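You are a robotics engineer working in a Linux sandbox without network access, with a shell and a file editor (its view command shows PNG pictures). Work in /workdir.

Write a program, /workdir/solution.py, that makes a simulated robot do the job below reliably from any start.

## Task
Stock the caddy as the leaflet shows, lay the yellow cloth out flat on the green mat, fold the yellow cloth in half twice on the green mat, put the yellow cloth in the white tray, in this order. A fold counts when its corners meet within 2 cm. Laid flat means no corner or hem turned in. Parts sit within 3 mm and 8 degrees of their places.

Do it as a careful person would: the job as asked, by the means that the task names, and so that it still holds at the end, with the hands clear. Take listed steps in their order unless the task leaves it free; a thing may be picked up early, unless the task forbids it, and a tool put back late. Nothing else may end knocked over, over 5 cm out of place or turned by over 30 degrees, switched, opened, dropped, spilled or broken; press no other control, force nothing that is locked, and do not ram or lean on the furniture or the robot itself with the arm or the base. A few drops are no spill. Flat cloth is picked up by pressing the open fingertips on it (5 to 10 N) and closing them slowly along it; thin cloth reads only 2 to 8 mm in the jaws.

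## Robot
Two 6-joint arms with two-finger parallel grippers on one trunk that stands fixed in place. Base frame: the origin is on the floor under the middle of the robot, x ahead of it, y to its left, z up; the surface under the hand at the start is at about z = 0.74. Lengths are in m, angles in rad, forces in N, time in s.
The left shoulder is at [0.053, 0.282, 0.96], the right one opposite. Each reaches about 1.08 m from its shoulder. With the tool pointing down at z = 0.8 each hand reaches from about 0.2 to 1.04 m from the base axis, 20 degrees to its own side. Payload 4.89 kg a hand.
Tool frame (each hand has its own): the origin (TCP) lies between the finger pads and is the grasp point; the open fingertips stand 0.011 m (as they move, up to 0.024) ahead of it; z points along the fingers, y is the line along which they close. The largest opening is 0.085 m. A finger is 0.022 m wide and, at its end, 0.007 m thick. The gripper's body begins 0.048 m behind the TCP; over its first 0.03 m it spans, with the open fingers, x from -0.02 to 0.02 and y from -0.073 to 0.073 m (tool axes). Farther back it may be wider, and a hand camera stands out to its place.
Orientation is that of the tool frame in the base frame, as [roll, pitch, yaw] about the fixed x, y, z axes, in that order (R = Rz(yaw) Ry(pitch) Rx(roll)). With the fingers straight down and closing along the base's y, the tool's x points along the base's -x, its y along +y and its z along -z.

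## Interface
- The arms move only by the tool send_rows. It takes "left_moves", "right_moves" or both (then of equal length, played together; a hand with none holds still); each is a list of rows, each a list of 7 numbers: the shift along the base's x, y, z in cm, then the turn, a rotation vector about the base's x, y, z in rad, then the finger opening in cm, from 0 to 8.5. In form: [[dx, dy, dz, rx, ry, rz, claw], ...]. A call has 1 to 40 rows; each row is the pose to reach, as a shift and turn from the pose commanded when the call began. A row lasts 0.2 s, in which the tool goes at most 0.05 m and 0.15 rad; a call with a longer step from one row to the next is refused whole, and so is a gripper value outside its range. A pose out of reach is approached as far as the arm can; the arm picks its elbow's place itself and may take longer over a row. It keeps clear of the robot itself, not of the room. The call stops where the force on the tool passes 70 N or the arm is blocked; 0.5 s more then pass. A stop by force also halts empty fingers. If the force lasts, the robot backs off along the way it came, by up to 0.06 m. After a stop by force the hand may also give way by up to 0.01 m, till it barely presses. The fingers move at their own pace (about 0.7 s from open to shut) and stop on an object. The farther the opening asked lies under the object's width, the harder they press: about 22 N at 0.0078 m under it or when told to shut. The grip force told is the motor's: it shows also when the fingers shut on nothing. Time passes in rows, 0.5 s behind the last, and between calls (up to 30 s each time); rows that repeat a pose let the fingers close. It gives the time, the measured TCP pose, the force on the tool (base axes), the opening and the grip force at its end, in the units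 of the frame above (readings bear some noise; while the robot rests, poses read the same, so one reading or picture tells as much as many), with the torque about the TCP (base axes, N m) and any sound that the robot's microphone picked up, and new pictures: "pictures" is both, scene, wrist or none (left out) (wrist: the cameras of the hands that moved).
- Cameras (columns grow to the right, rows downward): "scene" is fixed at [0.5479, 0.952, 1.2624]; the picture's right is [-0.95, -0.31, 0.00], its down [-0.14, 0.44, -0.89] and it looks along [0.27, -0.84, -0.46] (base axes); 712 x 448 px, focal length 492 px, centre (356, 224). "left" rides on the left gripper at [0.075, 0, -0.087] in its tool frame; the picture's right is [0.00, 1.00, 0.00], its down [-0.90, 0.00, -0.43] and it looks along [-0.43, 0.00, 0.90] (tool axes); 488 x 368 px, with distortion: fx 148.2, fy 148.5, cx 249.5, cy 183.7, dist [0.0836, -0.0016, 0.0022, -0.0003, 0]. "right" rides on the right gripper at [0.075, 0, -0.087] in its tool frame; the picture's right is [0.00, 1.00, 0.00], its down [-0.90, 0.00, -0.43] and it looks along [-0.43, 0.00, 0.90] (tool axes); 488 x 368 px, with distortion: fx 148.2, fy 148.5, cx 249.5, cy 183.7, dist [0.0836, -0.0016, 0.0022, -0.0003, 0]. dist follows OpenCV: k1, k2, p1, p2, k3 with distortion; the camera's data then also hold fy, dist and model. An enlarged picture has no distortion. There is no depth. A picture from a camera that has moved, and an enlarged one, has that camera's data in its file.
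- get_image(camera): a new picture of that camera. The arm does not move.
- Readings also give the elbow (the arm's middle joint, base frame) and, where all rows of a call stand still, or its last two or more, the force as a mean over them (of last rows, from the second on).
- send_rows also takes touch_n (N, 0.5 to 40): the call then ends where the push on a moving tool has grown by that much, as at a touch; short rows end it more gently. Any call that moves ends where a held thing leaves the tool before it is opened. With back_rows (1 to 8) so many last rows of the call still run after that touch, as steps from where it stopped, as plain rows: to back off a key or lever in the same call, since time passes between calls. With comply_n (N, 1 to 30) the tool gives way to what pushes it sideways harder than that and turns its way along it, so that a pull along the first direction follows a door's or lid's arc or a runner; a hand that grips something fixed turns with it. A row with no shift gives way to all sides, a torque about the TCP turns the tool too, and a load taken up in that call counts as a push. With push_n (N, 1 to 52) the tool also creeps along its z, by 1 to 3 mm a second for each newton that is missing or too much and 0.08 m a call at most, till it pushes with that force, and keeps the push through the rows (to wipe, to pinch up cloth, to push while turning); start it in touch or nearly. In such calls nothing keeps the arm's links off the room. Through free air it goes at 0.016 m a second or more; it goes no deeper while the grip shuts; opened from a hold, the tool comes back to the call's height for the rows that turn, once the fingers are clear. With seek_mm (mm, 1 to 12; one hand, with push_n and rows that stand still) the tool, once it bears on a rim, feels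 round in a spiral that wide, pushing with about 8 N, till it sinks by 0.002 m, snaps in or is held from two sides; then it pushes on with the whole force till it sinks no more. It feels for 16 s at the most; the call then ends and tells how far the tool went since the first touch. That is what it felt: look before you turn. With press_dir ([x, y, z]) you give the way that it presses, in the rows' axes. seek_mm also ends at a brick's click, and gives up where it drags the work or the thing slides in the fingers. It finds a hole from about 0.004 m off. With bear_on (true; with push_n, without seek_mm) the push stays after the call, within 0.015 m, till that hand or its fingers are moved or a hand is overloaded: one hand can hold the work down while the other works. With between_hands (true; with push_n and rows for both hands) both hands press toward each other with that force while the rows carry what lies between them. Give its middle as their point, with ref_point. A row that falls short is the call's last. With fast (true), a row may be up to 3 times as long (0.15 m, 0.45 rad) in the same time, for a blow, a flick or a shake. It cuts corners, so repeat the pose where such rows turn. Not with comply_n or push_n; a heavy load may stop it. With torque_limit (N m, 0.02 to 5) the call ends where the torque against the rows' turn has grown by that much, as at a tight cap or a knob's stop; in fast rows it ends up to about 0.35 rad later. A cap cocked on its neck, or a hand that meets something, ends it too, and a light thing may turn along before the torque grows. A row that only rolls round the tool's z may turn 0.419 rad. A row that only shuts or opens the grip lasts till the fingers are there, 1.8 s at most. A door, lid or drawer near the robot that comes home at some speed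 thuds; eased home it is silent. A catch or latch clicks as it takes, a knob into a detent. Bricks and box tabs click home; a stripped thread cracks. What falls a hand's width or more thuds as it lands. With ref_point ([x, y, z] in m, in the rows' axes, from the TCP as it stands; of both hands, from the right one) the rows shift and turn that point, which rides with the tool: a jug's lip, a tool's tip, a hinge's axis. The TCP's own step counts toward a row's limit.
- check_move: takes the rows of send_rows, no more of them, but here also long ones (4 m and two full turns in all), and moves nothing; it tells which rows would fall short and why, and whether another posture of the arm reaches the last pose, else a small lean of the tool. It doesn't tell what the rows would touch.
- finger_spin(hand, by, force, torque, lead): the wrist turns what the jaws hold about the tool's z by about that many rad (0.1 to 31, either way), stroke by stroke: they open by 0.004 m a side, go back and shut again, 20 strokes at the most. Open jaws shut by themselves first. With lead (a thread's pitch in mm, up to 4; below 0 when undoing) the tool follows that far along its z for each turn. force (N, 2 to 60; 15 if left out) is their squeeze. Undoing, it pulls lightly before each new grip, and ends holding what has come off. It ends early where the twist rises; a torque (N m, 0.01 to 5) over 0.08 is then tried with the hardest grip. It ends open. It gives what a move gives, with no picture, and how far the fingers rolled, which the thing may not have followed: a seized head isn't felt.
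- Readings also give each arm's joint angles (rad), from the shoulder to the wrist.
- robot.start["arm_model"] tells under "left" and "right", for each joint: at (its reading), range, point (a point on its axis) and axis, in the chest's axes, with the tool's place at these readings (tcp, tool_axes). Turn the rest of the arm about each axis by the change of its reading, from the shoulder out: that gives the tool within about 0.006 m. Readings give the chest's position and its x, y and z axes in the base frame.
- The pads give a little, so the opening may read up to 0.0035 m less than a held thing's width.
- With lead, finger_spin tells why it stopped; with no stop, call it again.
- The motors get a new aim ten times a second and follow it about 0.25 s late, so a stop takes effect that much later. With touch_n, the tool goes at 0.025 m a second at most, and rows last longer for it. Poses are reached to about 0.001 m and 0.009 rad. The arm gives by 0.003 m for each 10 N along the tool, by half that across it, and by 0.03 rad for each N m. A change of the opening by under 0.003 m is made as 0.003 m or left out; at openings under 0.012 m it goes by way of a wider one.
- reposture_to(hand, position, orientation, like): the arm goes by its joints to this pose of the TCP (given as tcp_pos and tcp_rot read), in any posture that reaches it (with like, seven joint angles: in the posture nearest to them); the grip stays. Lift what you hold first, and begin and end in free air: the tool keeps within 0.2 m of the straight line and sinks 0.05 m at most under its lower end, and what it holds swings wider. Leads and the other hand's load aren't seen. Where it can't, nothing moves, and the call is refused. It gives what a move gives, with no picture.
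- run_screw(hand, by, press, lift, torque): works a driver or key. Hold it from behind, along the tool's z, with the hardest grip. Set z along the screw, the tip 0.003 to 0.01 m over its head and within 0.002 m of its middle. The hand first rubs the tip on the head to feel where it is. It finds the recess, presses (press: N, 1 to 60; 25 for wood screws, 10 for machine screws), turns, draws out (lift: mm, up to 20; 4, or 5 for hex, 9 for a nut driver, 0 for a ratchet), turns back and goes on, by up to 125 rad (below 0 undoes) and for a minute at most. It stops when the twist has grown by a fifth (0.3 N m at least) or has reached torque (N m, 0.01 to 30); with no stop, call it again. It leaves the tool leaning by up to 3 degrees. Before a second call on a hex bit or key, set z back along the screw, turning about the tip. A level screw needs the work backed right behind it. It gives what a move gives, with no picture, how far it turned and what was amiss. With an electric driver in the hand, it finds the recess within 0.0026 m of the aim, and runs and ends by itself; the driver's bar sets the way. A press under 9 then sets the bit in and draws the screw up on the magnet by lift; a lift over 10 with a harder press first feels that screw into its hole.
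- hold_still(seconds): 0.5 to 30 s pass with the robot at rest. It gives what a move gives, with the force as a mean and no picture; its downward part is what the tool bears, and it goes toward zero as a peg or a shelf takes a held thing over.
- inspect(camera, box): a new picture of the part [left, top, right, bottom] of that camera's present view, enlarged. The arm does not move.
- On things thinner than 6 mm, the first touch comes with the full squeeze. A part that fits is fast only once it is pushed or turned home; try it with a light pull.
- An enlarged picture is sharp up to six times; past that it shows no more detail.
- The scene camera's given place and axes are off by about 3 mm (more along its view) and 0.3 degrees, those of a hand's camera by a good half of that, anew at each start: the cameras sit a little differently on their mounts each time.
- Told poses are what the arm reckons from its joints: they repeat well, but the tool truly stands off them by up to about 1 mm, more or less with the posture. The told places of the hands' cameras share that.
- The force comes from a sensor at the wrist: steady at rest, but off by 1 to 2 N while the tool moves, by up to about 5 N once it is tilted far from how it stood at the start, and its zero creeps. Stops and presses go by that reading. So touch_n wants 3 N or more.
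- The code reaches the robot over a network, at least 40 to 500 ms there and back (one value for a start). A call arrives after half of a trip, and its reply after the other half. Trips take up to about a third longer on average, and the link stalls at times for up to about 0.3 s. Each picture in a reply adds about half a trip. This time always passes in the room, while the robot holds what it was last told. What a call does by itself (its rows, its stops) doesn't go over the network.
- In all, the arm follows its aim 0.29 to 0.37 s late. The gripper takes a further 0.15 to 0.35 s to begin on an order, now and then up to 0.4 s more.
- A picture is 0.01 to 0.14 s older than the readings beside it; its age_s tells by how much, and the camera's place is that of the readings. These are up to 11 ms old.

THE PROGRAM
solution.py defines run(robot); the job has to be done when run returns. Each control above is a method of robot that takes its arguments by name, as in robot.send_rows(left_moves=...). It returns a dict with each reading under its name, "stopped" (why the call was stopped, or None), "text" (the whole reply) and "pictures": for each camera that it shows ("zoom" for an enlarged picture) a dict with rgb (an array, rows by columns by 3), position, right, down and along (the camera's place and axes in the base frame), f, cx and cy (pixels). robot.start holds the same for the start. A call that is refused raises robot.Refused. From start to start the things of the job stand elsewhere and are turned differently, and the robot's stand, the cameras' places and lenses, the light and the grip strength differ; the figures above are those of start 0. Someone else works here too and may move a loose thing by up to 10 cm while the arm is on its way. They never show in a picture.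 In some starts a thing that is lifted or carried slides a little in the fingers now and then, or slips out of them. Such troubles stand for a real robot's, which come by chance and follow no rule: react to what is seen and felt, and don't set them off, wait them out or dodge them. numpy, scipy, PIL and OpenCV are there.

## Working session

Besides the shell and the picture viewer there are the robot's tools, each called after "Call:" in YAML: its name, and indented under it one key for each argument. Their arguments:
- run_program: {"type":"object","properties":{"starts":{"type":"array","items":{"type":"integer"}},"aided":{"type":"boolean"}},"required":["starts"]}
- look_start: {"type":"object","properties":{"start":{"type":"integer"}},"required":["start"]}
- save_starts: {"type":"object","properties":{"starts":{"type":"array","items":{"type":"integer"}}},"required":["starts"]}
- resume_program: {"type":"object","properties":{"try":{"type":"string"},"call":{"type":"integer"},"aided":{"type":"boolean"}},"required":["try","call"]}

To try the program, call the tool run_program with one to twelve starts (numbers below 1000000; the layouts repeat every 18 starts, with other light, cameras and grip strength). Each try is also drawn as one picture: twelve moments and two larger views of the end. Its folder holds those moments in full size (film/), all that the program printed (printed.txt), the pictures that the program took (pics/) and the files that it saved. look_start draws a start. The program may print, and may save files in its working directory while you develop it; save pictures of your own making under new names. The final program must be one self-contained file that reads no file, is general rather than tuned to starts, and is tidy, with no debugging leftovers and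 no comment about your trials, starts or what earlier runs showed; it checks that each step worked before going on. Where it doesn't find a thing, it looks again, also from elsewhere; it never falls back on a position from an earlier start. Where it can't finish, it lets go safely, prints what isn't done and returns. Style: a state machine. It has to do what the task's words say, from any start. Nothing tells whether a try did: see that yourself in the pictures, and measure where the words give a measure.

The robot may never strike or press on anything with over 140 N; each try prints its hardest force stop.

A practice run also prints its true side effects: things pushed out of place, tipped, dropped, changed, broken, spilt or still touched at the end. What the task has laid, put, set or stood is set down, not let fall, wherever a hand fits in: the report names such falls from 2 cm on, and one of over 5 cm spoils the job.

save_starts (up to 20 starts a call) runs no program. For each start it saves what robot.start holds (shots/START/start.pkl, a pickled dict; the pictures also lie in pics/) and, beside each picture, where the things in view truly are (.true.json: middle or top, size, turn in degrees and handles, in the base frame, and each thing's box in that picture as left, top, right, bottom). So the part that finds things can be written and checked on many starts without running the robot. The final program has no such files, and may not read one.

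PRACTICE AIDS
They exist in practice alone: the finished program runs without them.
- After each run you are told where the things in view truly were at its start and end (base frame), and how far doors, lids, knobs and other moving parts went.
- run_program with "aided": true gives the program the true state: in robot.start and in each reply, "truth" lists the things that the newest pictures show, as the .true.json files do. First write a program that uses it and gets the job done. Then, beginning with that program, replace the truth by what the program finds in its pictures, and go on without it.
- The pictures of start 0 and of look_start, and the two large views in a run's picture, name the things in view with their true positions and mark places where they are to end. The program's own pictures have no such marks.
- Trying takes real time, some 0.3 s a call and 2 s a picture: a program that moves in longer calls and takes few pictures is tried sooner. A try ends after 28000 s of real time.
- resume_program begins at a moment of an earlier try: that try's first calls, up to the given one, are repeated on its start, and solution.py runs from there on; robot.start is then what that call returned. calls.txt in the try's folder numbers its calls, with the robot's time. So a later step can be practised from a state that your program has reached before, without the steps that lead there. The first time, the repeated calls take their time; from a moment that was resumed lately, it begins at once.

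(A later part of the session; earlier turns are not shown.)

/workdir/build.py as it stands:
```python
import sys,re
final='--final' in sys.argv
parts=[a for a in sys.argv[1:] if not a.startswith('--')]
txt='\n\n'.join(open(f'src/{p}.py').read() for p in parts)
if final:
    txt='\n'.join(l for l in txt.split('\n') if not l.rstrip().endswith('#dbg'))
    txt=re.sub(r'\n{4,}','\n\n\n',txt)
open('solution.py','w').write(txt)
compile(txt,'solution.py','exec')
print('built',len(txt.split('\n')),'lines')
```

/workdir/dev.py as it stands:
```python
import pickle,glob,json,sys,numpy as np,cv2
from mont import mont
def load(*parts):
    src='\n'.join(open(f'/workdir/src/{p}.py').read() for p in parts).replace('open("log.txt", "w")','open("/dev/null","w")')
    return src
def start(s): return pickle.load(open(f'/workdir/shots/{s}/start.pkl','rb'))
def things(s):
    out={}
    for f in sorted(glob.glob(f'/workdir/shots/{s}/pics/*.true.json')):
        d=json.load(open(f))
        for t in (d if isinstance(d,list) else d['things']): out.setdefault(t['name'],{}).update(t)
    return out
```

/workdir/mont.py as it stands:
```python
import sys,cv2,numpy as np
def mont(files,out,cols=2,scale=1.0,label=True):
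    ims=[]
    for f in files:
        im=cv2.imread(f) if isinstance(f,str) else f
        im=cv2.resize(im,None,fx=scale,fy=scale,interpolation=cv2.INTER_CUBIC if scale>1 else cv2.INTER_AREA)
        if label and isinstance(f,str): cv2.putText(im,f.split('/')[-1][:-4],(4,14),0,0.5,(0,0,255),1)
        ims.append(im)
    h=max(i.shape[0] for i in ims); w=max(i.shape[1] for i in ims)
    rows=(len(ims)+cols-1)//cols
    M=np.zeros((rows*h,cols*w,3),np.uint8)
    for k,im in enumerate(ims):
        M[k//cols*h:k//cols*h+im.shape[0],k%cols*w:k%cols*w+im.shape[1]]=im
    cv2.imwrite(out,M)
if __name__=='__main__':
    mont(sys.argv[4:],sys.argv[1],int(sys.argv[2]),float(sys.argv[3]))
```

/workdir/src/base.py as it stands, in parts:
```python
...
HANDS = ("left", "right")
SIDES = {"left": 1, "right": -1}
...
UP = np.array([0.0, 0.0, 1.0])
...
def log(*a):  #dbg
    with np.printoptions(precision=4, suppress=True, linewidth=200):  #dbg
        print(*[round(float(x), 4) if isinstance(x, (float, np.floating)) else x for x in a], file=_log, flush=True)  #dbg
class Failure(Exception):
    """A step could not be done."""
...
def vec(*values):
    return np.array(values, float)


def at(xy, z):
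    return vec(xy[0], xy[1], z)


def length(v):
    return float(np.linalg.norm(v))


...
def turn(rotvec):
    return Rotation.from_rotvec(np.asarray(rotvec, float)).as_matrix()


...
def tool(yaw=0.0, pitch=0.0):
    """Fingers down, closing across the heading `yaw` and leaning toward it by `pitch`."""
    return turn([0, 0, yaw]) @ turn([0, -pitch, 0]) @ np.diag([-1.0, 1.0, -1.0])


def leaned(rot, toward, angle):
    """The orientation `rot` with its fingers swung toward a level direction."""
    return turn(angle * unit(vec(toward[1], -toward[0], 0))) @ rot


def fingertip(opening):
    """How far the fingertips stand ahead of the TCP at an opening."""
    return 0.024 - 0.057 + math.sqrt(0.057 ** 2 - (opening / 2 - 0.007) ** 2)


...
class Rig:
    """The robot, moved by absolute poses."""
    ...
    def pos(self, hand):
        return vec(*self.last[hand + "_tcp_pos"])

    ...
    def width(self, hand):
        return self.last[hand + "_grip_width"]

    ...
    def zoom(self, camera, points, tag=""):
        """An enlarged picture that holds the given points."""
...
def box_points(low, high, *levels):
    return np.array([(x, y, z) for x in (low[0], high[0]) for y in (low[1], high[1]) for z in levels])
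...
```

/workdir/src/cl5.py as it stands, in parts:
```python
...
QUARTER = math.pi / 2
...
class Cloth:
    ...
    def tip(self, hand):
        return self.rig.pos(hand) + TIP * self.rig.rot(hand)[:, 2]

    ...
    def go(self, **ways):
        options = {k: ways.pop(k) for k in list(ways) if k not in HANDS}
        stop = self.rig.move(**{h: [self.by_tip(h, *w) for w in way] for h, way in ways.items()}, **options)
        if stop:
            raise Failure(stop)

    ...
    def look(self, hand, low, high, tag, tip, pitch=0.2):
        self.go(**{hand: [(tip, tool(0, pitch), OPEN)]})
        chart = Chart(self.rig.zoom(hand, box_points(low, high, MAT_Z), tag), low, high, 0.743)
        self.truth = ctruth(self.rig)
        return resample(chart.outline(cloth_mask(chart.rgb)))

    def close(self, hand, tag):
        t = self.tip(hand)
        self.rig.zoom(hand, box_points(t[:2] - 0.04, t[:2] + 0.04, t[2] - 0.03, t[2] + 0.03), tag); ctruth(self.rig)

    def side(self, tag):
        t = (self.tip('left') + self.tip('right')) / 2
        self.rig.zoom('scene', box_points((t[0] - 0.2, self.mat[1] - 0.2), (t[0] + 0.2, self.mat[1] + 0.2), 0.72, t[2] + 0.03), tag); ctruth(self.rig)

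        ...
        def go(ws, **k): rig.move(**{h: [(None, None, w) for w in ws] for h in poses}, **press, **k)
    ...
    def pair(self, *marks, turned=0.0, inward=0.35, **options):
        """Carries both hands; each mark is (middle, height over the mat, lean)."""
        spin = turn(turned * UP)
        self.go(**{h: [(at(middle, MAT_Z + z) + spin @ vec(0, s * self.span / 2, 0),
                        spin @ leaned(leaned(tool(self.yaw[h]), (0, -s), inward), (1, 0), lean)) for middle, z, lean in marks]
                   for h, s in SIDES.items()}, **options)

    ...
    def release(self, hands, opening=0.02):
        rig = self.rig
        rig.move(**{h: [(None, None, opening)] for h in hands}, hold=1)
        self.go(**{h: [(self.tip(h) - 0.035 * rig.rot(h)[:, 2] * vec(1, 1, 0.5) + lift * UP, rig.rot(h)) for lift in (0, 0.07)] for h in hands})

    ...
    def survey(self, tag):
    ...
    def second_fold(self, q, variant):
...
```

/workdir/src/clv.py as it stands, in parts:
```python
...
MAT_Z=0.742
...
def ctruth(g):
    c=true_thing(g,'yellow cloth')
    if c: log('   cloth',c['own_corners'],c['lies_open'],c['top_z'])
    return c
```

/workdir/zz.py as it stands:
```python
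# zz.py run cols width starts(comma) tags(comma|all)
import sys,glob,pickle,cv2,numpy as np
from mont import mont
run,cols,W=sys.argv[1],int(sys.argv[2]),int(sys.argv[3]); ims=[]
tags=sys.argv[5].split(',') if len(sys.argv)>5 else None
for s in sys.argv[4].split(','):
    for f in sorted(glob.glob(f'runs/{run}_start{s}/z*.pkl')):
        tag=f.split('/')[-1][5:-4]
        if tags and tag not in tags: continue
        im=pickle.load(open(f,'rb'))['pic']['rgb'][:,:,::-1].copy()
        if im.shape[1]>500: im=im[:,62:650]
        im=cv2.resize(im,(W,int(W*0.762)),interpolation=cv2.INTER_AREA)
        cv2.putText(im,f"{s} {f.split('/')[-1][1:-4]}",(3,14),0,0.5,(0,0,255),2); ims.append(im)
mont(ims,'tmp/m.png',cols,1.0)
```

View /workdir/tmp/m.png

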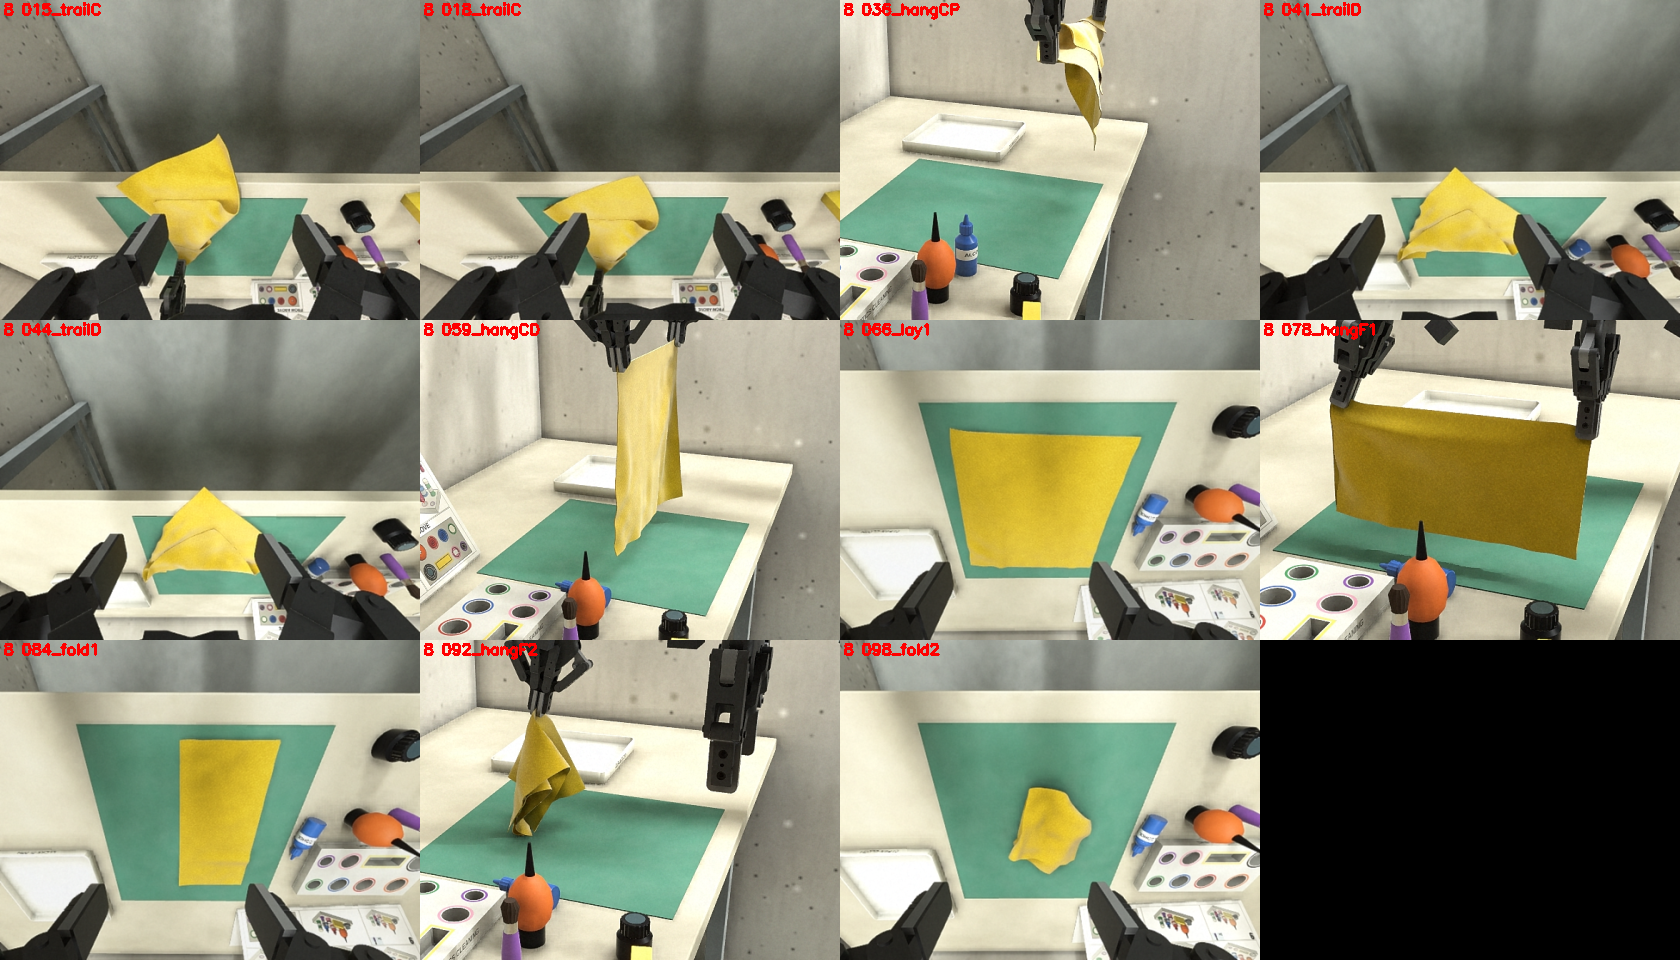

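```bash
cd /workdir
head -20 src/exp4.py | cut -c1-400; sed -n '60,86p' runs/012_start8/calls.txt | cut -c1-100
```

```text
def fix_start(robot):
    st=pickle.loads(ST)
    st.update({k:v for k,v in robot.start.items() if k!='pictures'})
    robot.start=st
def run(robot):
    print(list(robot.start), robot.start.get('pictures',{}).keys())
    r=robot.send_rows(left_moves=[[0,0,0,0,0,0,8.5]],right_moves=[[0,0,0,0,0,0,0]],pictures='both')
    st=pickle.loads(ST); r['arm_model']=st['arm_model']
    class R: pass
    rb=R(); rb.start=r; rb.send_rows=robot.send_rows; rb.inspect=robot.inspect
    g=Rig(rb); w=Cloth(g); g.grip['right']=0
    for k,(op,ins,force,gs) in enumerate([(0.035,0.02,7,0.009),(0.05,0.035,7,0.009),(0.035,0.02,7,0.004)]):
        o=w.look('left',(0.6,-0.25),(0.9,0.15),'tri',vec(0.74,-0.03,0.95))
        B=min(find_corners(o),key=lambda c:c.tip[0]); log(B)
        p,r=w.pinch_pose('left',B.tip+B.inward*ins,B.inward,near=-0.5)
        g.move(left=[(p+0.05*UP,r,op),(p+0.007*UP,r,op)])
        g.move(left=[(None,None,op)]*5,push_n=force,press_dir=[0,0,-1])
        pts=box_points(p[:2]-0.03,p[:2]+0.03,0.742)
        g.zoom('left',pts,'p')
        for f in (0.6,0.3,0):
60 95.5 s send_rows
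61 99.3 s send_rows
62 100.8 s send_rows
63 102.2 s send_rows
64 105.8 s send_rows
65 106.7 s send_rows
66 106.8 s inspect
67 111.3 s send_rows
68 113.0 s send_rows
69 116.5 s send_rows
70 118.6 s send_rows
71 123.2 s send_rows
72 124.3 s send_rows
73 126.3 s send_rows
74 127.6 s send_rows
75 129.0 s send_rows
76 131.1 s send_rows
77 133.9 s send_rows
78 133.9 s inspect
79 136.8 s send_rows
80 138.3 s send_rows
81 139.7 s send_rows
82 142.7 s send_rows
83 143.6 s send_rows
84 143.7 s inspect
85 147.5 s send_rows
86 149.3 s send_rows
```

```bash
cd /workdir && python3 - <<'EOF'
from dev import *
s=start(8)
open('src/res.py','w').write('ARM='+repr(s['arm_model'])+'''
def resumed(robot):
    if 'arm_model' in robot.start: return robot
    w={h:(0 if robot.start[h+'_grip_width']<0.01 else min(8.5,100*robot.start[h+'_grip_width'])) if h+'_grip_width' in robot.start else 8.5 for h in HANDS}
    r=robot.send_rows(left_moves=[[0,0,0,0,0,0,w['left']]],right_moves=[[0,0,0,0,0,0,w['right']]],pictures='both'); r['arm_model']=ARM
    class R:
        def __getattr__(s,k): return getattr(robot,k)
    rb=R(); rb.start=r
    return rb
def gaps(w,tag):
    c=np.array(w.truth['own_corners']); d=sorted(round(1000*length(c[i]-c[j])) for i in range(4) for j in range(i))
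    log('RES',tag,d,w.truth['lies_open']); print(tag,d); return d
''')
EOF
cat > src/exp9.py <<'EOF'
def run(robot):
    g=Rig(resumed(robot))
    mat=vec(0.82,-0.07)
    w=Cloth(g,mat,mat[0]-0.226)
    try:
        o,q,area=w.survey('fold1')
        w.second_fold(q,'two')
        o,q,area=w.survey('fold2'); gaps(w,'fold2')
    except Exception as e:
        import traceback; log(traceback.format_exc()); print(repr(e)[:200])
EOF
python3 build.py base clv cl5 res exp9
```

```text
built 600 lines
```

Call:
resume_program:
  try: "012_start8"
  call: 83
  aided: true

```text
start 8: the program crashed; ended at 144 s after 0 calls; force stops 0; side effects: none; picture: runs/013_start8/film.png
truly, at the start (base frame, m): air blower middle [0.771, 0.219, 0.802], turned -117.0 degrees; acetone dropper middle [0.771, 0.43, 0.785], turned -159.0 degrees; alcohol dropper middle [0.758, 0.141, 0.785], turned -93.0 degrees; swab tube middle [0.733, 0.493, 0.787], turned -97.0 degrees; inspection loupe middle [0.654, 0.203, 0.763], turned -70.0 degrees; lens tissue pack middle [0.618, 0.311, 0.771], turned 104.0 degrees; finger cot tub middle [0.683, 0.374, 0.765], turned -55.0 degrees; lens brush middle [0.764, 0.288, 0.786], turned -69.0 degrees; yellow cloth middle [0.733, -0.369, 0.759], its own corners [[0.694, -0.279, 0.741], [0.772, -0.318, 0.742], [0.783, -0.343, 0.754], [0.63, -0.43, 0.741]], 28% lying open; green mat top [0.82, -0.07, 0.742], turned -90.0 degrees; white tray top [0.958, -0.396, 0.744], turned -89.0 degrees
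truly, at the end (base frame, m): air blower middle [0.771, 0.219, 0.802], turned -117.0 degrees; acetone dropper middle [0.771, 0.43, 0.785], turned -159.0 degrees; alcohol dropper middle [0.817, 0.135, 0.756], turned -100.0 degrees; swab tube middle [0.733, 0.493, 0.787], turned -97.0 degrees; inspection loupe middle [0.654, 0.203, 0.763], turned -70.0 degrees; lens tissue pack middle [0.618, 0.311, 0.771], turned 104.0 degrees; finger cot tub middle [0.683, 0.374, 0.765], turned -55.0 degrees; lens brush middle [0.764, 0.288, 0.786], turned -69.0 degrees; yellow cloth middle [0.798, -0.029, 0.744], its own corners [[0.946, 0.043, 0.743], [0.651, 0.043, 0.743], [0.648, 0.041, 0.744], [0.944, 0.042, 0.747]], 51% lying open; green mat top [0.82, -0.07, 0.742], turned -90.0 degrees; white tray top [0.958, -0.396, 0.744], turned -89.0 degrees; cleaning caddy middle [0.89, 0.29, 0.754], turned -90.0 degrees
Traceback (most recent call last):
  File "solution.py", line 591, in run
    g=Rig(resumed(robot))
  File "solution.py", line 156, in __init__
    self.lens = {h: View(robot.start["pictures"][h]) for h in HANDS}
                         ~~~~~~~~~~~~~~~~~~~~~~~^^^
KeyError: 'left'
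```

```bash
cd /workdir && sed -i "s/    if 'arm_model' in robot.start: return robot/    if robot.start.get('time')==0: return robot/" src/res.py && python3 build.py base clv cl5 res exp9
```

```text
built 600 lines
```

Call:
resume_program:
  try: "012_start8"
  call: 83
  aided: true

```text
start 8: the program ran to its end; ended at 179 s after 18 calls; force stops 0; side effects: none; picture: runs/014_start8/film.png
truly, at the start (base frame, m): air blower middle [0.771, 0.219, 0.802], turned -117.0 degrees; acetone dropper middle [0.771, 0.43, 0.785], turned -159.0 degrees; alcohol dropper middle [0.758, 0.141, 0.785], turned -93.0 degrees; swab tube middle [0.733, 0.493, 0.787], turned -97.0 degrees; inspection loupe middle [0.654, 0.203, 0.763], turned -70.0 degrees; lens tissue pack middle [0.618, 0.311, 0.771], turned 104.0 degrees; finger cot tub middle [0.683, 0.374, 0.765], turned -55.0 degrees; lens brush middle [0.764, 0.288, 0.786], turned -69.0 degrees; yellow cloth middle [0.733, -0.369, 0.759], its own corners [[0.694, -0.279, 0.741], [0.772, -0.318, 0.742], [0.783, -0.343, 0.754], [0.63, -0.43, 0.741]], 28% lying open; green mat top [0.82, -0.07, 0.742], turned -90.0 degrees; white tray top [0.958, -0.396, 0.744], turned -89.0 degrees
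truly, at the end (base frame, m): air blower middle [0.771, 0.219, 0.802], turned -117.0 degrees; acetone dropper middle [0.771, 0.43, 0.785], turned -159.0 degrees; alcohol dropper middle [0.817, 0.135, 0.756], turned -100.0 degrees; swab tube middle [0.733, 0.493, 0.787], turned -97.0 degrees; inspection loupe middle [0.654, 0.203, 0.763], turned -70.0 degrees; lens tissue pack middle [0.618, 0.311, 0.771], turned 104.0 degrees; finger cot tub middle [0.683, 0.374, 0.765], turned -55.0 degrees; lens brush middle [0.764, 0.288, 0.786], turned -69.0 degrees; yellow cloth middle [0.807, -0.097, 0.756], its own corners [[0.88, -0.114, 0.753], [0.82, -0.098, 0.743], [0.859, 0.016, 0.743], [0.859, -0.011, 0.745]], 31% lying open; green mat top [0.82, -0.07, 0.742], turned -90.0 degrees; white tray top [0.958, -0.396, 0.744], turned -89.0 degrees; cleaning caddy middle [0.89, 0.29, 0.754], turned -90.0 degrees
fold2 [27, 63, 95, 105, 120, 132]
```

```bash
cd /workdir; grep -E '^(PINCH|FOLD|UNRE)' runs/014_start8/log.txt; python3 zz.py 014 3 450 8
```

```text
FOLD1 size 309 155 fill 0.9579 gaps [6, 2, 2, 9]
PINCH {'left': 0.0025, 'right': 0.0019}
FOLD2 size 170 222 fill 0.7857 gaps [4, 64, 15, 19]
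```

View /workdir/tmp/m.png

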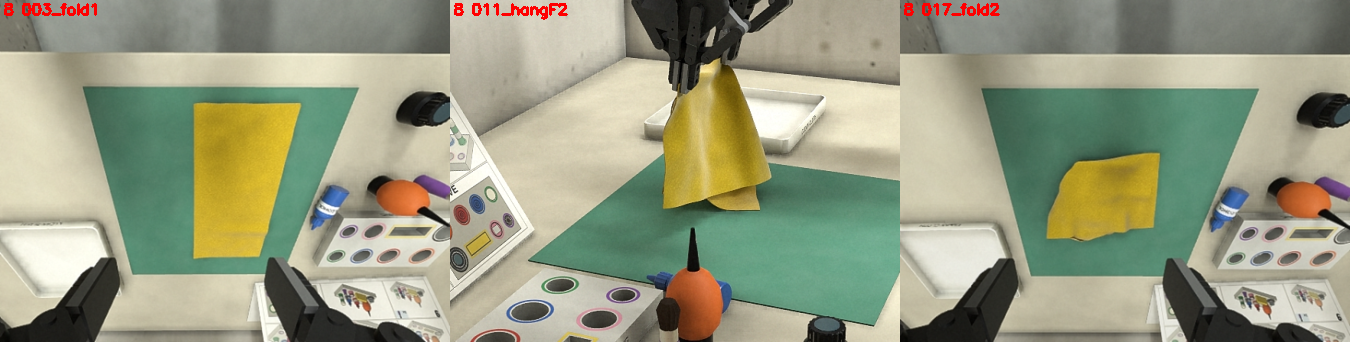

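```bash
cd /workdir && cat > src/exp9.py <<'EOF'
def rake(self, spot, shift, hand='right'):
    rig=self.rig
    self.go(**{hand:[(at(spot,0.80),tool(0,0.1),0.075),(at(spot,0.748),tool(0,0.1))]})
    start=rig.pos(hand)
    rig.move(**{hand:[(None,None,None)]*6+[(start+at(shift,0),None,None)]},step=0.007,hold=1,push_n=2,press_dir=[0,0,-1])
    self.close(hand,'raked')
    self.go(**{hand:[(self.tip(hand)+vec(0.01,0,0.002),rig.rot(hand)),(self.tip(hand)+vec(0.01,0,0.06),rig.rot(hand))]})
def take2(self, splay=0.0, **ys):
    rig=self.rig; lean=1.1
    def rot(h,l): return turn(-SIDES[h]*splay*UP)@leaned(tool(self.yaw[h]),(1,0),l)
    def move(*marks,**options):
        ways={}
        for h,y in ys.items():
            r=rot(h,lean); above=r[:,1]*np.sign(r[2,1])
            ways[h]=[(vec(self.edge-gap-0.011*splay,y,z)+above*o/2-r[:,2]*fingertip(o),r,o) for gap,z,o in marks]
        if rig.move(**ways,**options): raise Failure('stopped')
    self.go(**{h:[(vec(self.edge-0.06,y+SIDES[h]*0.03,0.82),rot(h,0.7),0.06)] for h,y in ys.items()})
    move((0.05,0.75,0.06),(0.045,0.705,0.06),(0.007,0.705,0.06))
    move((0.007,0.740,0.055),step=0.012,hold=1)
    move((0.007,0.741,0.03),(0.007,0.741,0.012),(0.007,0.741,0.0),hold=2)
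    for h in ys: self.close(h,'grip')
    move((0.003,0.78,0.0))
    log('EDGE',{h:rig.width(h) for h in ys})
def run(robot):
    g=Rig(resumed(robot))
    mat=vec(0.82,-0.07)
    w=Cloth(g,mat,mat[0]-0.226)
    try:
        o,q,area=w.survey('fold1')
        far=(q[1,1]+q[1,-1])/2; near=(q[-1,1]+q[-1,-1])/2
        rake(w,far+vec(0.025,0),vec(w.edge-0.022-near[0]-0.014,0))
        o,q,area=w.survey('raked1'); gaps(w,'raked')
        if q[-1,1][0]>w.edge-0.012: return
        w.yaw={'left':-QUARTER,'right':QUARTER}
        take2(w,0.15,**{h:q[-1,s][1]-s*0.015 for h,s in SIDES.items()})
        w.span=length(w.tip('left')-w.tip('right')); log('span',w.span)
        y=(w.tip('left')[1]+w.tip('right')[1])/2
        def mark(x,z,lean): return vec(w.edge+x,y),z,lean
        w.pair(mark(0.04,0.14,0.7),mark(0.14,0.30,0.3),mark(0.09,0.31,0.1),inward=0.15,hold=2)
        w.side('hangF2')
        w.pair(mark(0.10,0.27,0.1),mark(0.25,0.115,0.1),inward=0.15,step=0.025)
        for h in HANDS: g.zoom(h,box_points((w.edge+0.04,y-0.09),(w.edge+0.26,y+0.09),MAT_Z),'half'); T=ctruth(g)
        free=np.array(sorted(T['own_corners'],key=lambda c:c[2])[:2]).mean(0); x=free[0]-w.edge
        w.pair(mark(x+0.11,0.08,0.5),mark(x+0.05,0.03,0.8),mark(x+0.018,0.016,0.85),inward=0.15,step=0.02)
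        for h in HANDS: w.close(h,'down')
        w.release(HANDS)
        o,q,area=w.survey('fold2'); gaps(w,'fold2')
    except Exception as e:
        import traceback; log(traceback.format_exc()); print(repr(e)[:200])
EOF
python3 build.py base clv cl5 res exp9
```

```text
built 639 lines
```

Call:
resume_program:
  try: "012_start8"
  call: 83
  aided: true

```text
start 8: the program ran to its end; ended at 159 s after 11 calls; force stops 0; side effects: none; picture: runs/015_start8/film.png
truly, at the start (base frame, m): air blower middle [0.771, 0.219, 0.802], turned -117.0 degrees; acetone dropper middle [0.771, 0.43, 0.785], turned -159.0 degrees; alcohol dropper middle [0.758, 0.141, 0.785], turned -93.0 degrees; swab tube middle [0.733, 0.493, 0.787], turned -97.0 degrees; inspection loupe middle [0.654, 0.203, 0.763], turned -70.0 degrees; lens tissue pack middle [0.618, 0.311, 0.771], turned 104.0 degrees; finger cot tub middle [0.683, 0.374, 0.765], turned -55.0 degrees; lens brush middle [0.764, 0.288, 0.786], turned -69.0 degrees; yellow cloth middle [0.733, -0.369, 0.759], its own corners [[0.694, -0.279, 0.741], [0.772, -0.318, 0.742], [0.783, -0.343, 0.754], [0.63, -0.43, 0.741]], 28% lying open; green mat top [0.82, -0.07, 0.742], turned -90.0 degrees; white tray top [0.958, -0.396, 0.744], turned -89.0 degrees
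truly, at the end (base frame, m): air blower middle [0.771, 0.219, 0.802], turned -117.0 degrees; acetone dropper middle [0.771, 0.43, 0.785], turned -159.0 degrees; alcohol dropper middle [0.817, 0.135, 0.756], turned -100.0 degrees; swab tube middle [0.733, 0.493, 0.787], turned -97.0 degrees; inspection loupe middle [0.654, 0.203, 0.763], turned -70.0 degrees; lens tissue pack middle [0.618, 0.311, 0.771], turned 104.0 degrees; finger cot tub middle [0.683, 0.374, 0.765], turned -55.0 degrees; lens brush middle [0.764, 0.288, 0.786], turned -69.0 degrees; yellow cloth middle [0.791, -0.03, 0.746], its own corners [[0.943, 0.017, 0.743], [0.651, 0.043, 0.743], [0.648, 0.041, 0.744], [0.938, 0.02, 0.745]], 45% lying open; green mat top [0.82, -0.07, 0.742], turned -90.0 degrees; white tray top [0.958, -0.396, 0.744], turned -89.0 degrees; cleaning caddy middle [0.89, 0.29, 0.754], turned -90.0 degrees
raked [4, 6, 288, 291, 293, 296]
```

```bash
cd /workdir; grep -E '^(PINCH|FOLD|UNRE|RAKE|EDGE|span|   cloth)|short|reach' runs/015_start8/log.txt | cut -c1-200; python3 zz.py 015 4 400 8
```

```text
   cloth [[0.946, 0.043, 0.743], [0.651, 0.043, 0.743], [0.648, 0.041, 0.744], [0.944, 0.042, 0.747]] 0.51 0.751
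FOLD1 size 309 155 fill 0.9579 gaps [6, 2, 2, 9]
   cloth [[0.943, 0.017, 0.743], [0.651, 0.043, 0.743], [0.648, 0.041, 0.744], [0.933, 0.02, 0.745]] 0.44 0.772
   cloth [[0.943, 0.017, 0.743], [0.651, 0.043, 0.743], [0.648, 0.041, 0.744], [0.938, 0.02, 0.745]] 0.45 0.774
RAKED1 size 298 155 fill 0.8761 gaps [6, 3, 45, 25]
```

View /workdir/tmp/m.png

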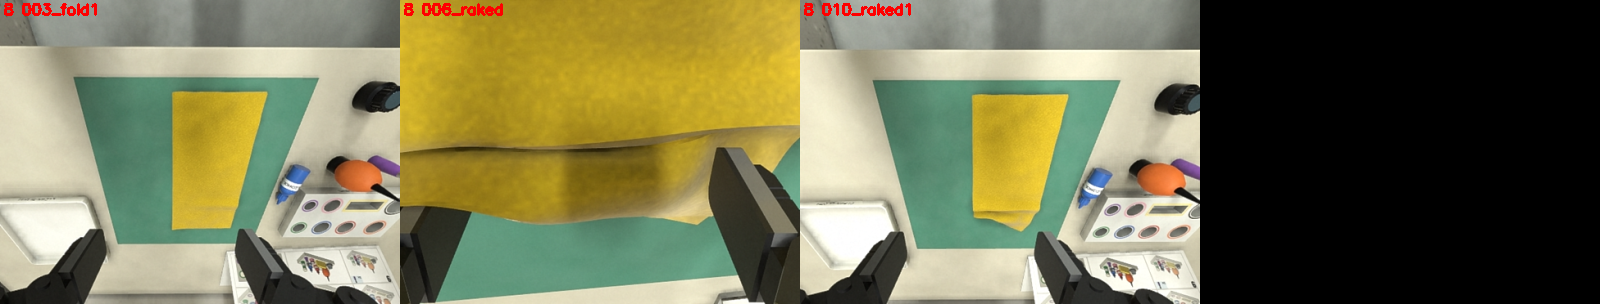

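```bash
cd /workdir && python3 - <<'EOF'
s=open('src/exp9.py').read()
open('src/f2.py','w').write(s[:s.index('def run(')])
EOF
cat > src/exp10.py <<'EOF'
def run(robot):
    g=Rig(resumed(robot))
    mat=vec(0.82,-0.07)
    w=Cloth(g,mat,mat[0]-0.226)
    try:
        o,q,area=w.survey('fold1')
        spot=q[-1,-1]+vec(0.05,0.008)
        for force,yaw,pitch,op in ((8,QUARTER,0,0.0),(8,0,0,0.0),(8,QUARTER,-0.4,0.0),(8,QUARTER,0.4,0.0),(16,QUARTER,0,0.03)):
            rot=leaned(tool(yaw),(1,0),pitch)
            before=np.array(w.truth['own_corners'])
            w.go(right=[(at(spot,0.80),rot,op),(at(spot,0.752),rot)])
            start=g.pos('right'); shift=vec(-0.018,-0.008)
            g.move(right=[(None,None,None)]*6+[(start+at(shift,0),None,None)],step=0.004,hold=1,push_n=force,press_dir=[0,0,-1])
            F=g.force('right'); moved=g.pos('right')-start
            g.move(right=[(g.pos('right')+0.06*UP,None,None)])
            w.close('right','s'); w.truth=ctruth(g)
            d=(np.array(w.truth['own_corners'])-before)[:,:2]
            log('RES',force,yaw,pitch,F,moved,(d*1000).round().tolist())
            spot=spot+d[1]
        o,q,area=w.survey('slid')
    except Exception as e:
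        import traceback; log(traceback.format_exc()); print(repr(e)[:200])
EOF
python3 build.py base clv cl5 res f2 exp10
```

```text
built 637 lines
```

Call:
resume_program:
  try: "012_start8"
  call: 83
  aided: true

```text
start 8: the program ran to its end; ended at 189 s after 27 calls; force stops 0; side effects: none; picture: runs/016_start8/film.png
truly, at the start (base frame, m): air blower middle [0.771, 0.219, 0.802], turned -117.0 degrees; acetone dropper middle [0.771, 0.43, 0.785], turned -159.0 degrees; alcohol dropper middle [0.758, 0.141, 0.785], turned -93.0 degrees; swab tube middle [0.733, 0.493, 0.787], turned -97.0 degrees; inspection loupe middle [0.654, 0.203, 0.763], turned -70.0 degrees; lens tissue pack middle [0.618, 0.311, 0.771], turned 104.0 degrees; finger cot tub middle [0.683, 0.374, 0.765], turned -55.0 degrees; lens brush middle [0.764, 0.288, 0.786], turned -69.0 degrees; yellow cloth middle [0.733, -0.369, 0.759], its own corners [[0.694, -0.279, 0.741], [0.772, -0.318, 0.742], [0.783, -0.343, 0.754], [0.63, -0.43, 0.741]], 28% lying open; green mat top [0.82, -0.07, 0.742], turned -90.0 degrees; white tray top [0.958, -0.396, 0.744], turned -89.0 degrees
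truly, at the end (base frame, m): air blower middle [0.771, 0.219, 0.802], turned -117.0 degrees; acetone dropper middle [0.771, 0.43, 0.785], turned -159.0 degrees; alcohol dropper middle [0.817, 0.135, 0.756], turned -100.0 degrees; swab tube middle [0.733, 0.493, 0.787], turned -97.0 degrees; inspection loupe middle [0.654, 0.203, 0.763], turned -70.0 degrees; lens tissue pack middle [0.618, 0.311, 0.771], turned 104.0 degrees; finger cot tub middle [0.683, 0.374, 0.765], turned -55.0 degrees; lens brush middle [0.764, 0.288, 0.786], turned -69.0 degrees; yellow cloth middle [0.761, -0.051, 0.746], its own corners [[0.925, 0.005, 0.743], [0.646, 0.038, 0.743], [0.6, 0.005, 0.741], [0.893, 0.008, 0.746]], 52% lying open; green mat top [0.82, -0.07, 0.742], turned -90.0 degrees; white tray top [0.958, -0.396, 0.744], turned -89.0 degrees; cleaning caddy middle [0.89, 0.29, 0.754], turned -90.0 degrees
```

```bash
cd /workdir; grep -E '^(RES|SLID)|short|reach' runs/016_start8/log.txt | cut -c1-200; python3 zz.py 016 7 260 8
```

```text
RES 8 1.5708 0 [5.  1.7 7.6] [-0.0158 -0.0075 -0.0089] [[-6.0, -10.0], [0.0, -1.0], [-14.0, -9.0], [-12.0, -10.0]]
RES 8 0 0 [4.7 1.9 7.2] [-0.0161 -0.0066 -0.0086] [[-6.0, -9.0], [-3.0, -2.0], [-10.0, -6.0], [-9.0, -7.0]]
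RES 8 1.5708 -0.4 [4.2 2.6 7.4] [-0.0163 -0.0072 -0.0071] [[-2.0, -6.0], [0.0, 0.0], [-10.0, -8.0], [-11.0, -6.0]]
RES 8 1.5708 0.4 [4.2 2.1 7.2] [-0.0159 -0.0073 -0.0068] [[-1.0, -2.0], [-3.0, -2.0], [-5.0, -5.0], [-5.0, -1.0]]
RES 16 1.5708 0 [ 6.6  4.8 14.9] [-0.0144 -0.0058 -0.0088] [[-6.0, -11.0], [1.0, 0.0], [-9.0, -8.0], [-14.0, -10.0]]
SLID size 163 326 fill 0.844 gaps [28, 20, 16, 39]
```

View /workdir/tmp/m.png

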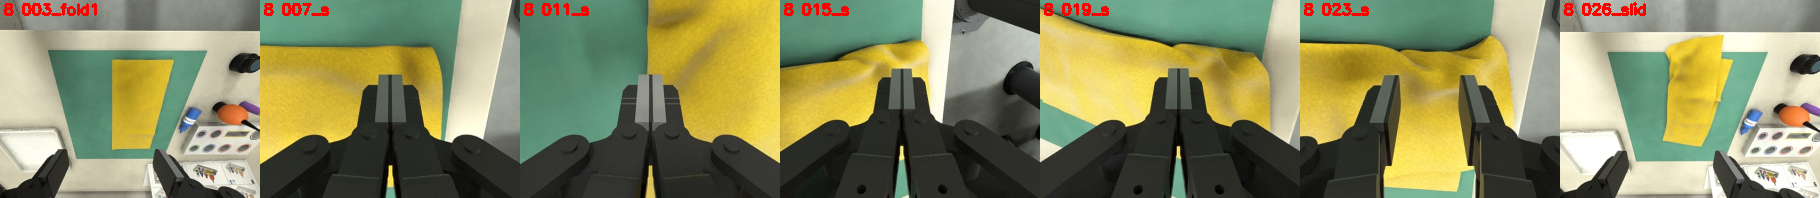

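```bash
cd /workdir
cat > src/exp11.py <<'EOF'
def run(robot):
    g=Rig(resumed(robot)); g.grip={h:0 for h in HANDS}
    mat=vec(0.82,-0.07)
    w=Cloth(g,mat,mat[0]-0.226)
    try:
        w.yaw={'left':-QUARTER,'right':-QUARTER}; w.span=0.2875
        def mark(y,z,lean): return vec(w.edge+0.128,mat[1]+y),z,lean
        w.pair(mark(0.11,0.17,0.2),turned=QUARTER,inward=0,hold=2)
        w.pair(mark(0.10,0.125,0.3),mark(0.0,0.035,0.6),mark(-0.04,0.016,0.7),turned=QUARTER,inward=0,step=0.025)
        w.release(HANDS)
        o,q,area=w.survey('fold1'); gaps(w,'fold1')
        if q[-1,1][0]>w.edge-0.012: return
        w.yaw={'left':-QUARTER,'right':QUARTER}
        take2(w,0.15,**{h:q[-1,s][1]-s*0.015 for h,s in SIDES.items()})
        w.span=length(w.tip('left')-w.tip('right')); log('span',w.span)
        y=(w.tip('left')[1]+w.tip('right')[1])/2
        def mark(x,z,lean): return vec(w.edge+x,y),z,lean
        w.pair(mark(0.04,0.14,0.7),mark(0.14,0.30,0.3),mark(0.09,0.31,0.1),inward=0.15,hold=2)
        w.side('hangF2')
        w.pair(mark(0.10,0.27,0.1),mark(0.25,0.115,0.1),inward=0.15,step=0.025)
        for h in HANDS: g.zoom(h,box_points((w.edge+0.04,y-0.09),(w.edge+0.26,y+0.09),MAT_Z),'half'); T=ctruth(g)
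        free=np.array(sorted(T['own_corners'],key=lambda c:c[2])[:2]).mean(0); x=free[0]-w.edge
        w.pair(mark(x+0.11,0.08,0.5),mark(x+0.05,0.03,0.8),mark(x+0.018,0.016,0.85),inward=0.15,step=0.02)
        for h in HANDS: w.close(h,'down')
        w.release(HANDS)
        o,q,area=w.survey('fold2'); gaps(w,'fold2')
    except Exception as e:
        import traceback; log(traceback.format_exc()); print(repr(e)[:200])
EOF
python3 build.py base clv cl5 res f2 exp11
```

```text
built 643 lines
```

Call:
resume_program:
  try: "012_start8"
  call: 77
  aided: true

```text
start 8: the program ran to its end; ended at 175 s after 28 calls; force stops 0; side effects: none; picture: runs/017_start8/film.png
truly, at the start (base frame, m): air blower middle [0.771, 0.219, 0.802], turned -117.0 degrees; acetone dropper middle [0.771, 0.43, 0.785], turned -159.0 degrees; alcohol dropper middle [0.758, 0.141, 0.785], turned -93.0 degrees; swab tube middle [0.733, 0.493, 0.787], turned -97.0 degrees; inspection loupe middle [0.654, 0.203, 0.763], turned -70.0 degrees; lens tissue pack middle [0.618, 0.311, 0.771], turned 104.0 degrees; finger cot tub middle [0.683, 0.374, 0.765], turned -55.0 degrees; lens brush middle [0.764, 0.288, 0.786], turned -69.0 degrees; yellow cloth middle [0.733, -0.369, 0.759], its own corners [[0.694, -0.279, 0.741], [0.772, -0.318, 0.742], [0.783, -0.343, 0.754], [0.63, -0.43, 0.741]], 28% lying open; green mat top [0.82, -0.07, 0.742], turned -90.0 degrees; white tray top [0.958, -0.396, 0.744], turned -89.0 degrees
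truly, at the end (base frame, m): air blower middle [0.771, 0.219, 0.802], turned -117.0 degrees; acetone dropper middle [0.771, 0.43, 0.785], turned -159.0 degrees; alcohol dropper middle [0.817, 0.135, 0.756], turned -100.0 degrees; swab tube middle [0.733, 0.493, 0.787], turned -97.0 degrees; inspection loupe middle [0.654, 0.203, 0.763], turned -70.0 degrees; lens tissue pack middle [0.618, 0.311, 0.771], turned 104.0 degrees; finger cot tub middle [0.683, 0.374, 0.765], turned -55.0 degrees; lens brush middle [0.764, 0.288, 0.786], turned -69.0 degrees; yellow cloth middle [0.766, -0.047, 0.747], its own corners [[0.682, 0.017, 0.744], [0.699, 0.02, 0.746], [0.694, 0.018, 0.746], [0.695, 0.021, 0.743]], 27% lying open; green mat top [0.82, -0.07, 0.742], turned -90.0 degrees; white tray top [0.958, -0.396, 0.744], turned -89.0 degrees; cleaning caddy middle [0.89, 0.29, 0.754], turned -90.0 degrees
fold1 [4, 6, 293, 294, 296, 297]
fold2 [4, 5, 5, 12, 14, 17]
```

```bash
cd /workdir; grep -E '^(PINCH|FOLD|UNRE|RAKE|EDGE|span|   cloth)|short|reach' runs/017_start8/log.txt | cut -c1-200; python3 zz.py 017 5 360 8
```

```text
   cloth [[0.873, 0.023, 0.743], [0.579, 0.021, 0.732], [0.576, 0.021, 0.737], [0.872, 0.021, 0.746]] 0.53 0.75
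FOLD1 size 305 154 fill 0.9662 gaps [8, 4, 2, 6]
   cloth [[0.866, 0.02, 0.743], [0.583, 0.02, 0.742], [0.577, 0.02, 0.746], [0.863, 0.019, 0.746]] 0.52 0.753
   cloth [[0.866, 0.02, 0.743], [0.583, 0.02, 0.742], [0.577, 0.02, 0.746], [0.863, 0.019, 0.746]] 0.52 0.753
EDGE {'left': 0.0025, 'right': 0.0025}
span 0.1235
   cloth [[0.706, 0.019, 0.761], [0.683, 0.019, 1.055], [0.683, 0.018, 1.062], [0.709, 0.021, 0.765]] 0.07 1.062
   cloth [[0.683, 0.017, 0.744], [0.843, 0.02, 0.859], [0.843, 0.019, 0.865], [0.695, 0.021, 0.743]] 0.32 0.866
   cloth [[0.683, 0.017, 0.744], [0.843, 0.02, 0.859], [0.843, 0.019, 0.865], [0.695, 0.021, 0.743]] 0.32 0.866
   cloth [[0.683, 0.017, 0.744], [0.705, 0.02, 0.76], [0.7, 0.018, 0.764], [0.695, 0.021, 0.743]] 0.27 0.769
   cloth [[0.683, 0.017, 0.744], [0.705, 0.02, 0.76], [0.7, 0.018, 0.764], [0.695, 0.021, 0.743]] 0.27 0.768
   cloth [[0.682, 0.017, 0.744], [0.699, 0.02, 0.746], [0.694, 0.018, 0.746], [0.695, 0.021, 0.743]] 0.27 0.765
FOLD2 size 166 160 fill 0.9234 gaps [9, 11, 10, 3]
```

View /workdir/tmp/m.png

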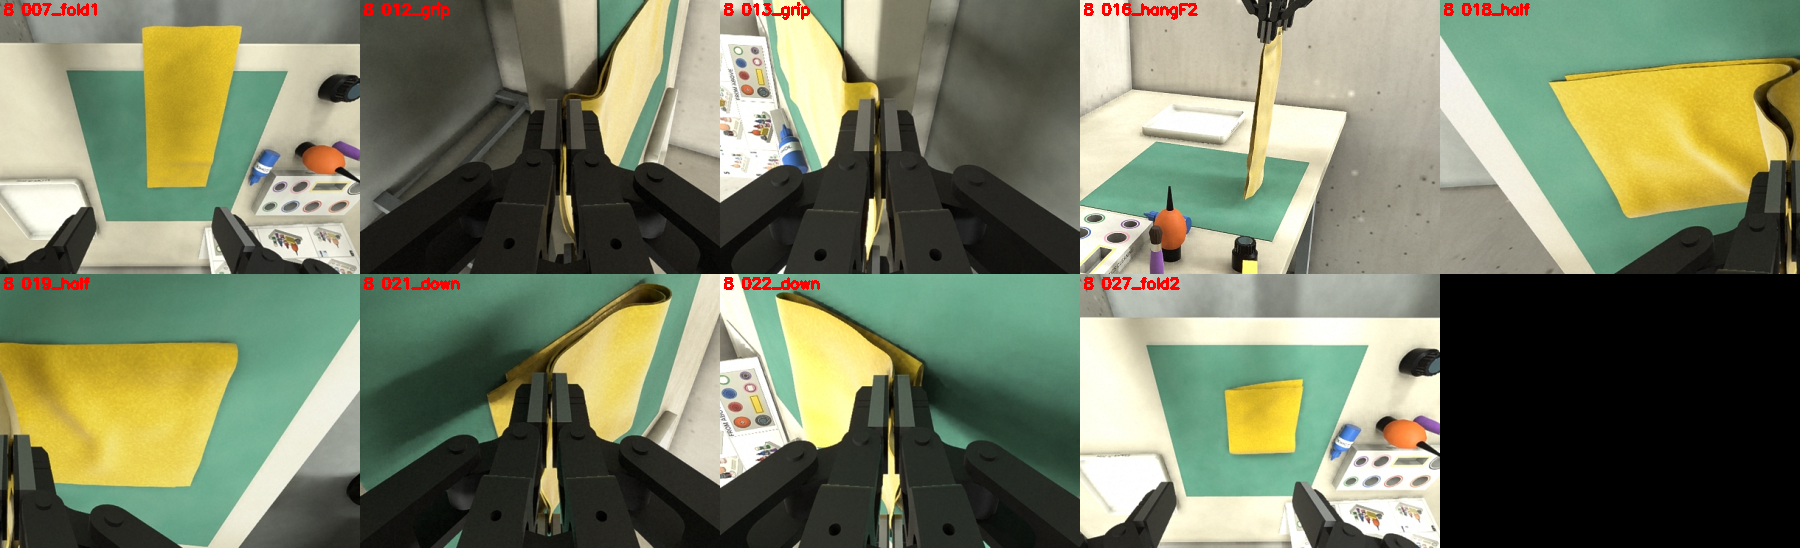

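```bash
cd /workdir
tail -n 3 runs/017_start8/calls.txt
cat > src/exp12.py <<'EOF'
def run(robot):
    g=Rig(resumed(robot))
    mat=vec(0.82,-0.07); tray=vec(0.958,-0.396)
    w=Cloth(g,mat,mat[0]-0.226)
    try:
        o,q,area=w.survey('fold2'); gaps(w,'fold2')
        far=(q[1,1]+q[1,-1])/2
        opening,inside,tilt,force=0.055,0.04,-0.1,4
        rot=leaned(tool(QUARTER),(1,0),tilt)
        spot=far+vec(opening/2-inside,0)
        w.go(right=[(at(spot,0.82),rot,opening),(at(spot,0.775),rot),(at(spot,0.753),rot)])
        press=dict(push_n=force,press_dir=[0,0,-1])
        g.move(right=[(None,None,None)]*5,**press); w.close('right','k0')
        last=opening
        for f in (0.65,0.3,0):
            g.move(right=[(g.pos('right')-vec((last-opening*f)/2,0,0),None,opening*f)],hold=1,grip_step=0.009,**press); last=opening*f
            w.close('right','k')
        log('GRIP',g.width('right'))
        t=w.tip('right')
        w.go(right=[(t+vec(-0.03,0,0.05),rot),(t+vec(-0.09,0,0.17),tool(QUARTER))],step=0.025,hold=2)
        w.side('hang0')
        def mark(x,z,lean): return at(tray+vec(x,0),0.744+z),leaned(tool(QUARTER),(1,0),lean)
        w.go(right=[mark(0.05,0.19,0.8)],hold=2)
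        g.zoom('scene',box_points(tray-0.12,tray+0.12,0.74,0.97),'hang1'); ctruth(g)
        w.go(right=[mark(0.05,0.125,0.8),mark(-0.02,0.04,0.8),mark(-0.05,0.018,0.8)],step=0.02)
        w.close('right','down')
        w.release(['right'],0.025)
        w.look('right',tray-0.13,tray+0.13,'tray',at(tray-vec(0.08,0),0.93)); gaps(w,'tray')
    except Exception as e:
        import traceback; log(traceback.format_exc()); print(repr(e)[:200])
EOF
python3 build.py base clv cl5 res f2 exp12
```

```text
103 173.6 s send_rows
104 174.5 s send_rows
105 174.6 s inspect
built 645 lines
```

Call:
resume_program:
  try: "017_start8"
  call: 104
  aided: true

```text
start 8: the program ran to its end; ended at 205 s after 23 calls; force stops 0; side effects: none; picture: runs/018_start8/film.png
truly, at the start (base frame, m): air blower middle [0.771, 0.219, 0.802], turned -117.0 degrees; acetone dropper middle [0.771, 0.43, 0.785], turned -159.0 degrees; alcohol dropper middle [0.758, 0.141, 0.785], turned -93.0 degrees; swab tube middle [0.733, 0.493, 0.787], turned -97.0 degrees; inspection loupe middle [0.654, 0.203, 0.763], turned -70.0 degrees; lens tissue pack middle [0.618, 0.311, 0.771], turned 104.0 degrees; finger cot tub middle [0.683, 0.374, 0.765], turned -55.0 degrees; lens brush middle [0.764, 0.288, 0.786], turned -69.0 degrees; yellow cloth middle [0.733, -0.369, 0.759], its own corners [[0.694, -0.279, 0.741], [0.772, -0.318, 0.742], [0.783, -0.343, 0.754], [0.63, -0.43, 0.741]], 28% lying open; green mat top [0.82, -0.07, 0.742], turned -90.0 degrees; white tray top [0.958, -0.396, 0.744], turned -89.0 degrees
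truly, at the end (base frame, m): air blower middle [0.771, 0.219, 0.802], turned -117.0 degrees; acetone dropper middle [0.771, 0.43, 0.785], turned -159.0 degrees; alcohol dropper middle [0.817, 0.135, 0.756], turned -100.0 degrees; swab tube middle [0.733, 0.493, 0.787], turned -97.0 degrees; inspection loupe middle [0.654, 0.203, 0.763], turned -70.0 degrees; lens tissue pack middle [0.618, 0.311, 0.771], turned 104.0 degrees; finger cot tub middle [0.683, 0.374, 0.765], turned -55.0 degrees; lens brush middle [0.764, 0.288, 0.786], turned -69.0 degrees; yellow cloth middle [0.956, -0.399, 0.75], its own corners [[0.989, -0.334, 0.745], [0.961, -0.33, 0.745], [0.954, -0.328, 0.747], [1.036, -0.329, 0.745]], 26% lying open; green mat top [0.82, -0.07, 0.742], turned -90.0 degrees; white tray top [0.958, -0.396, 0.744], turned -89.0 degrees; white tray middle [0.958, -0.396, 0.752], turned -89.0 degrees; cleaning caddy middle [0.89, 0.29, 0.754], turned -90.0 degrees
fold2 [4, 5, 5, 12, 14, 17]
tray [8, 28, 36, 47, 75, 82]
```

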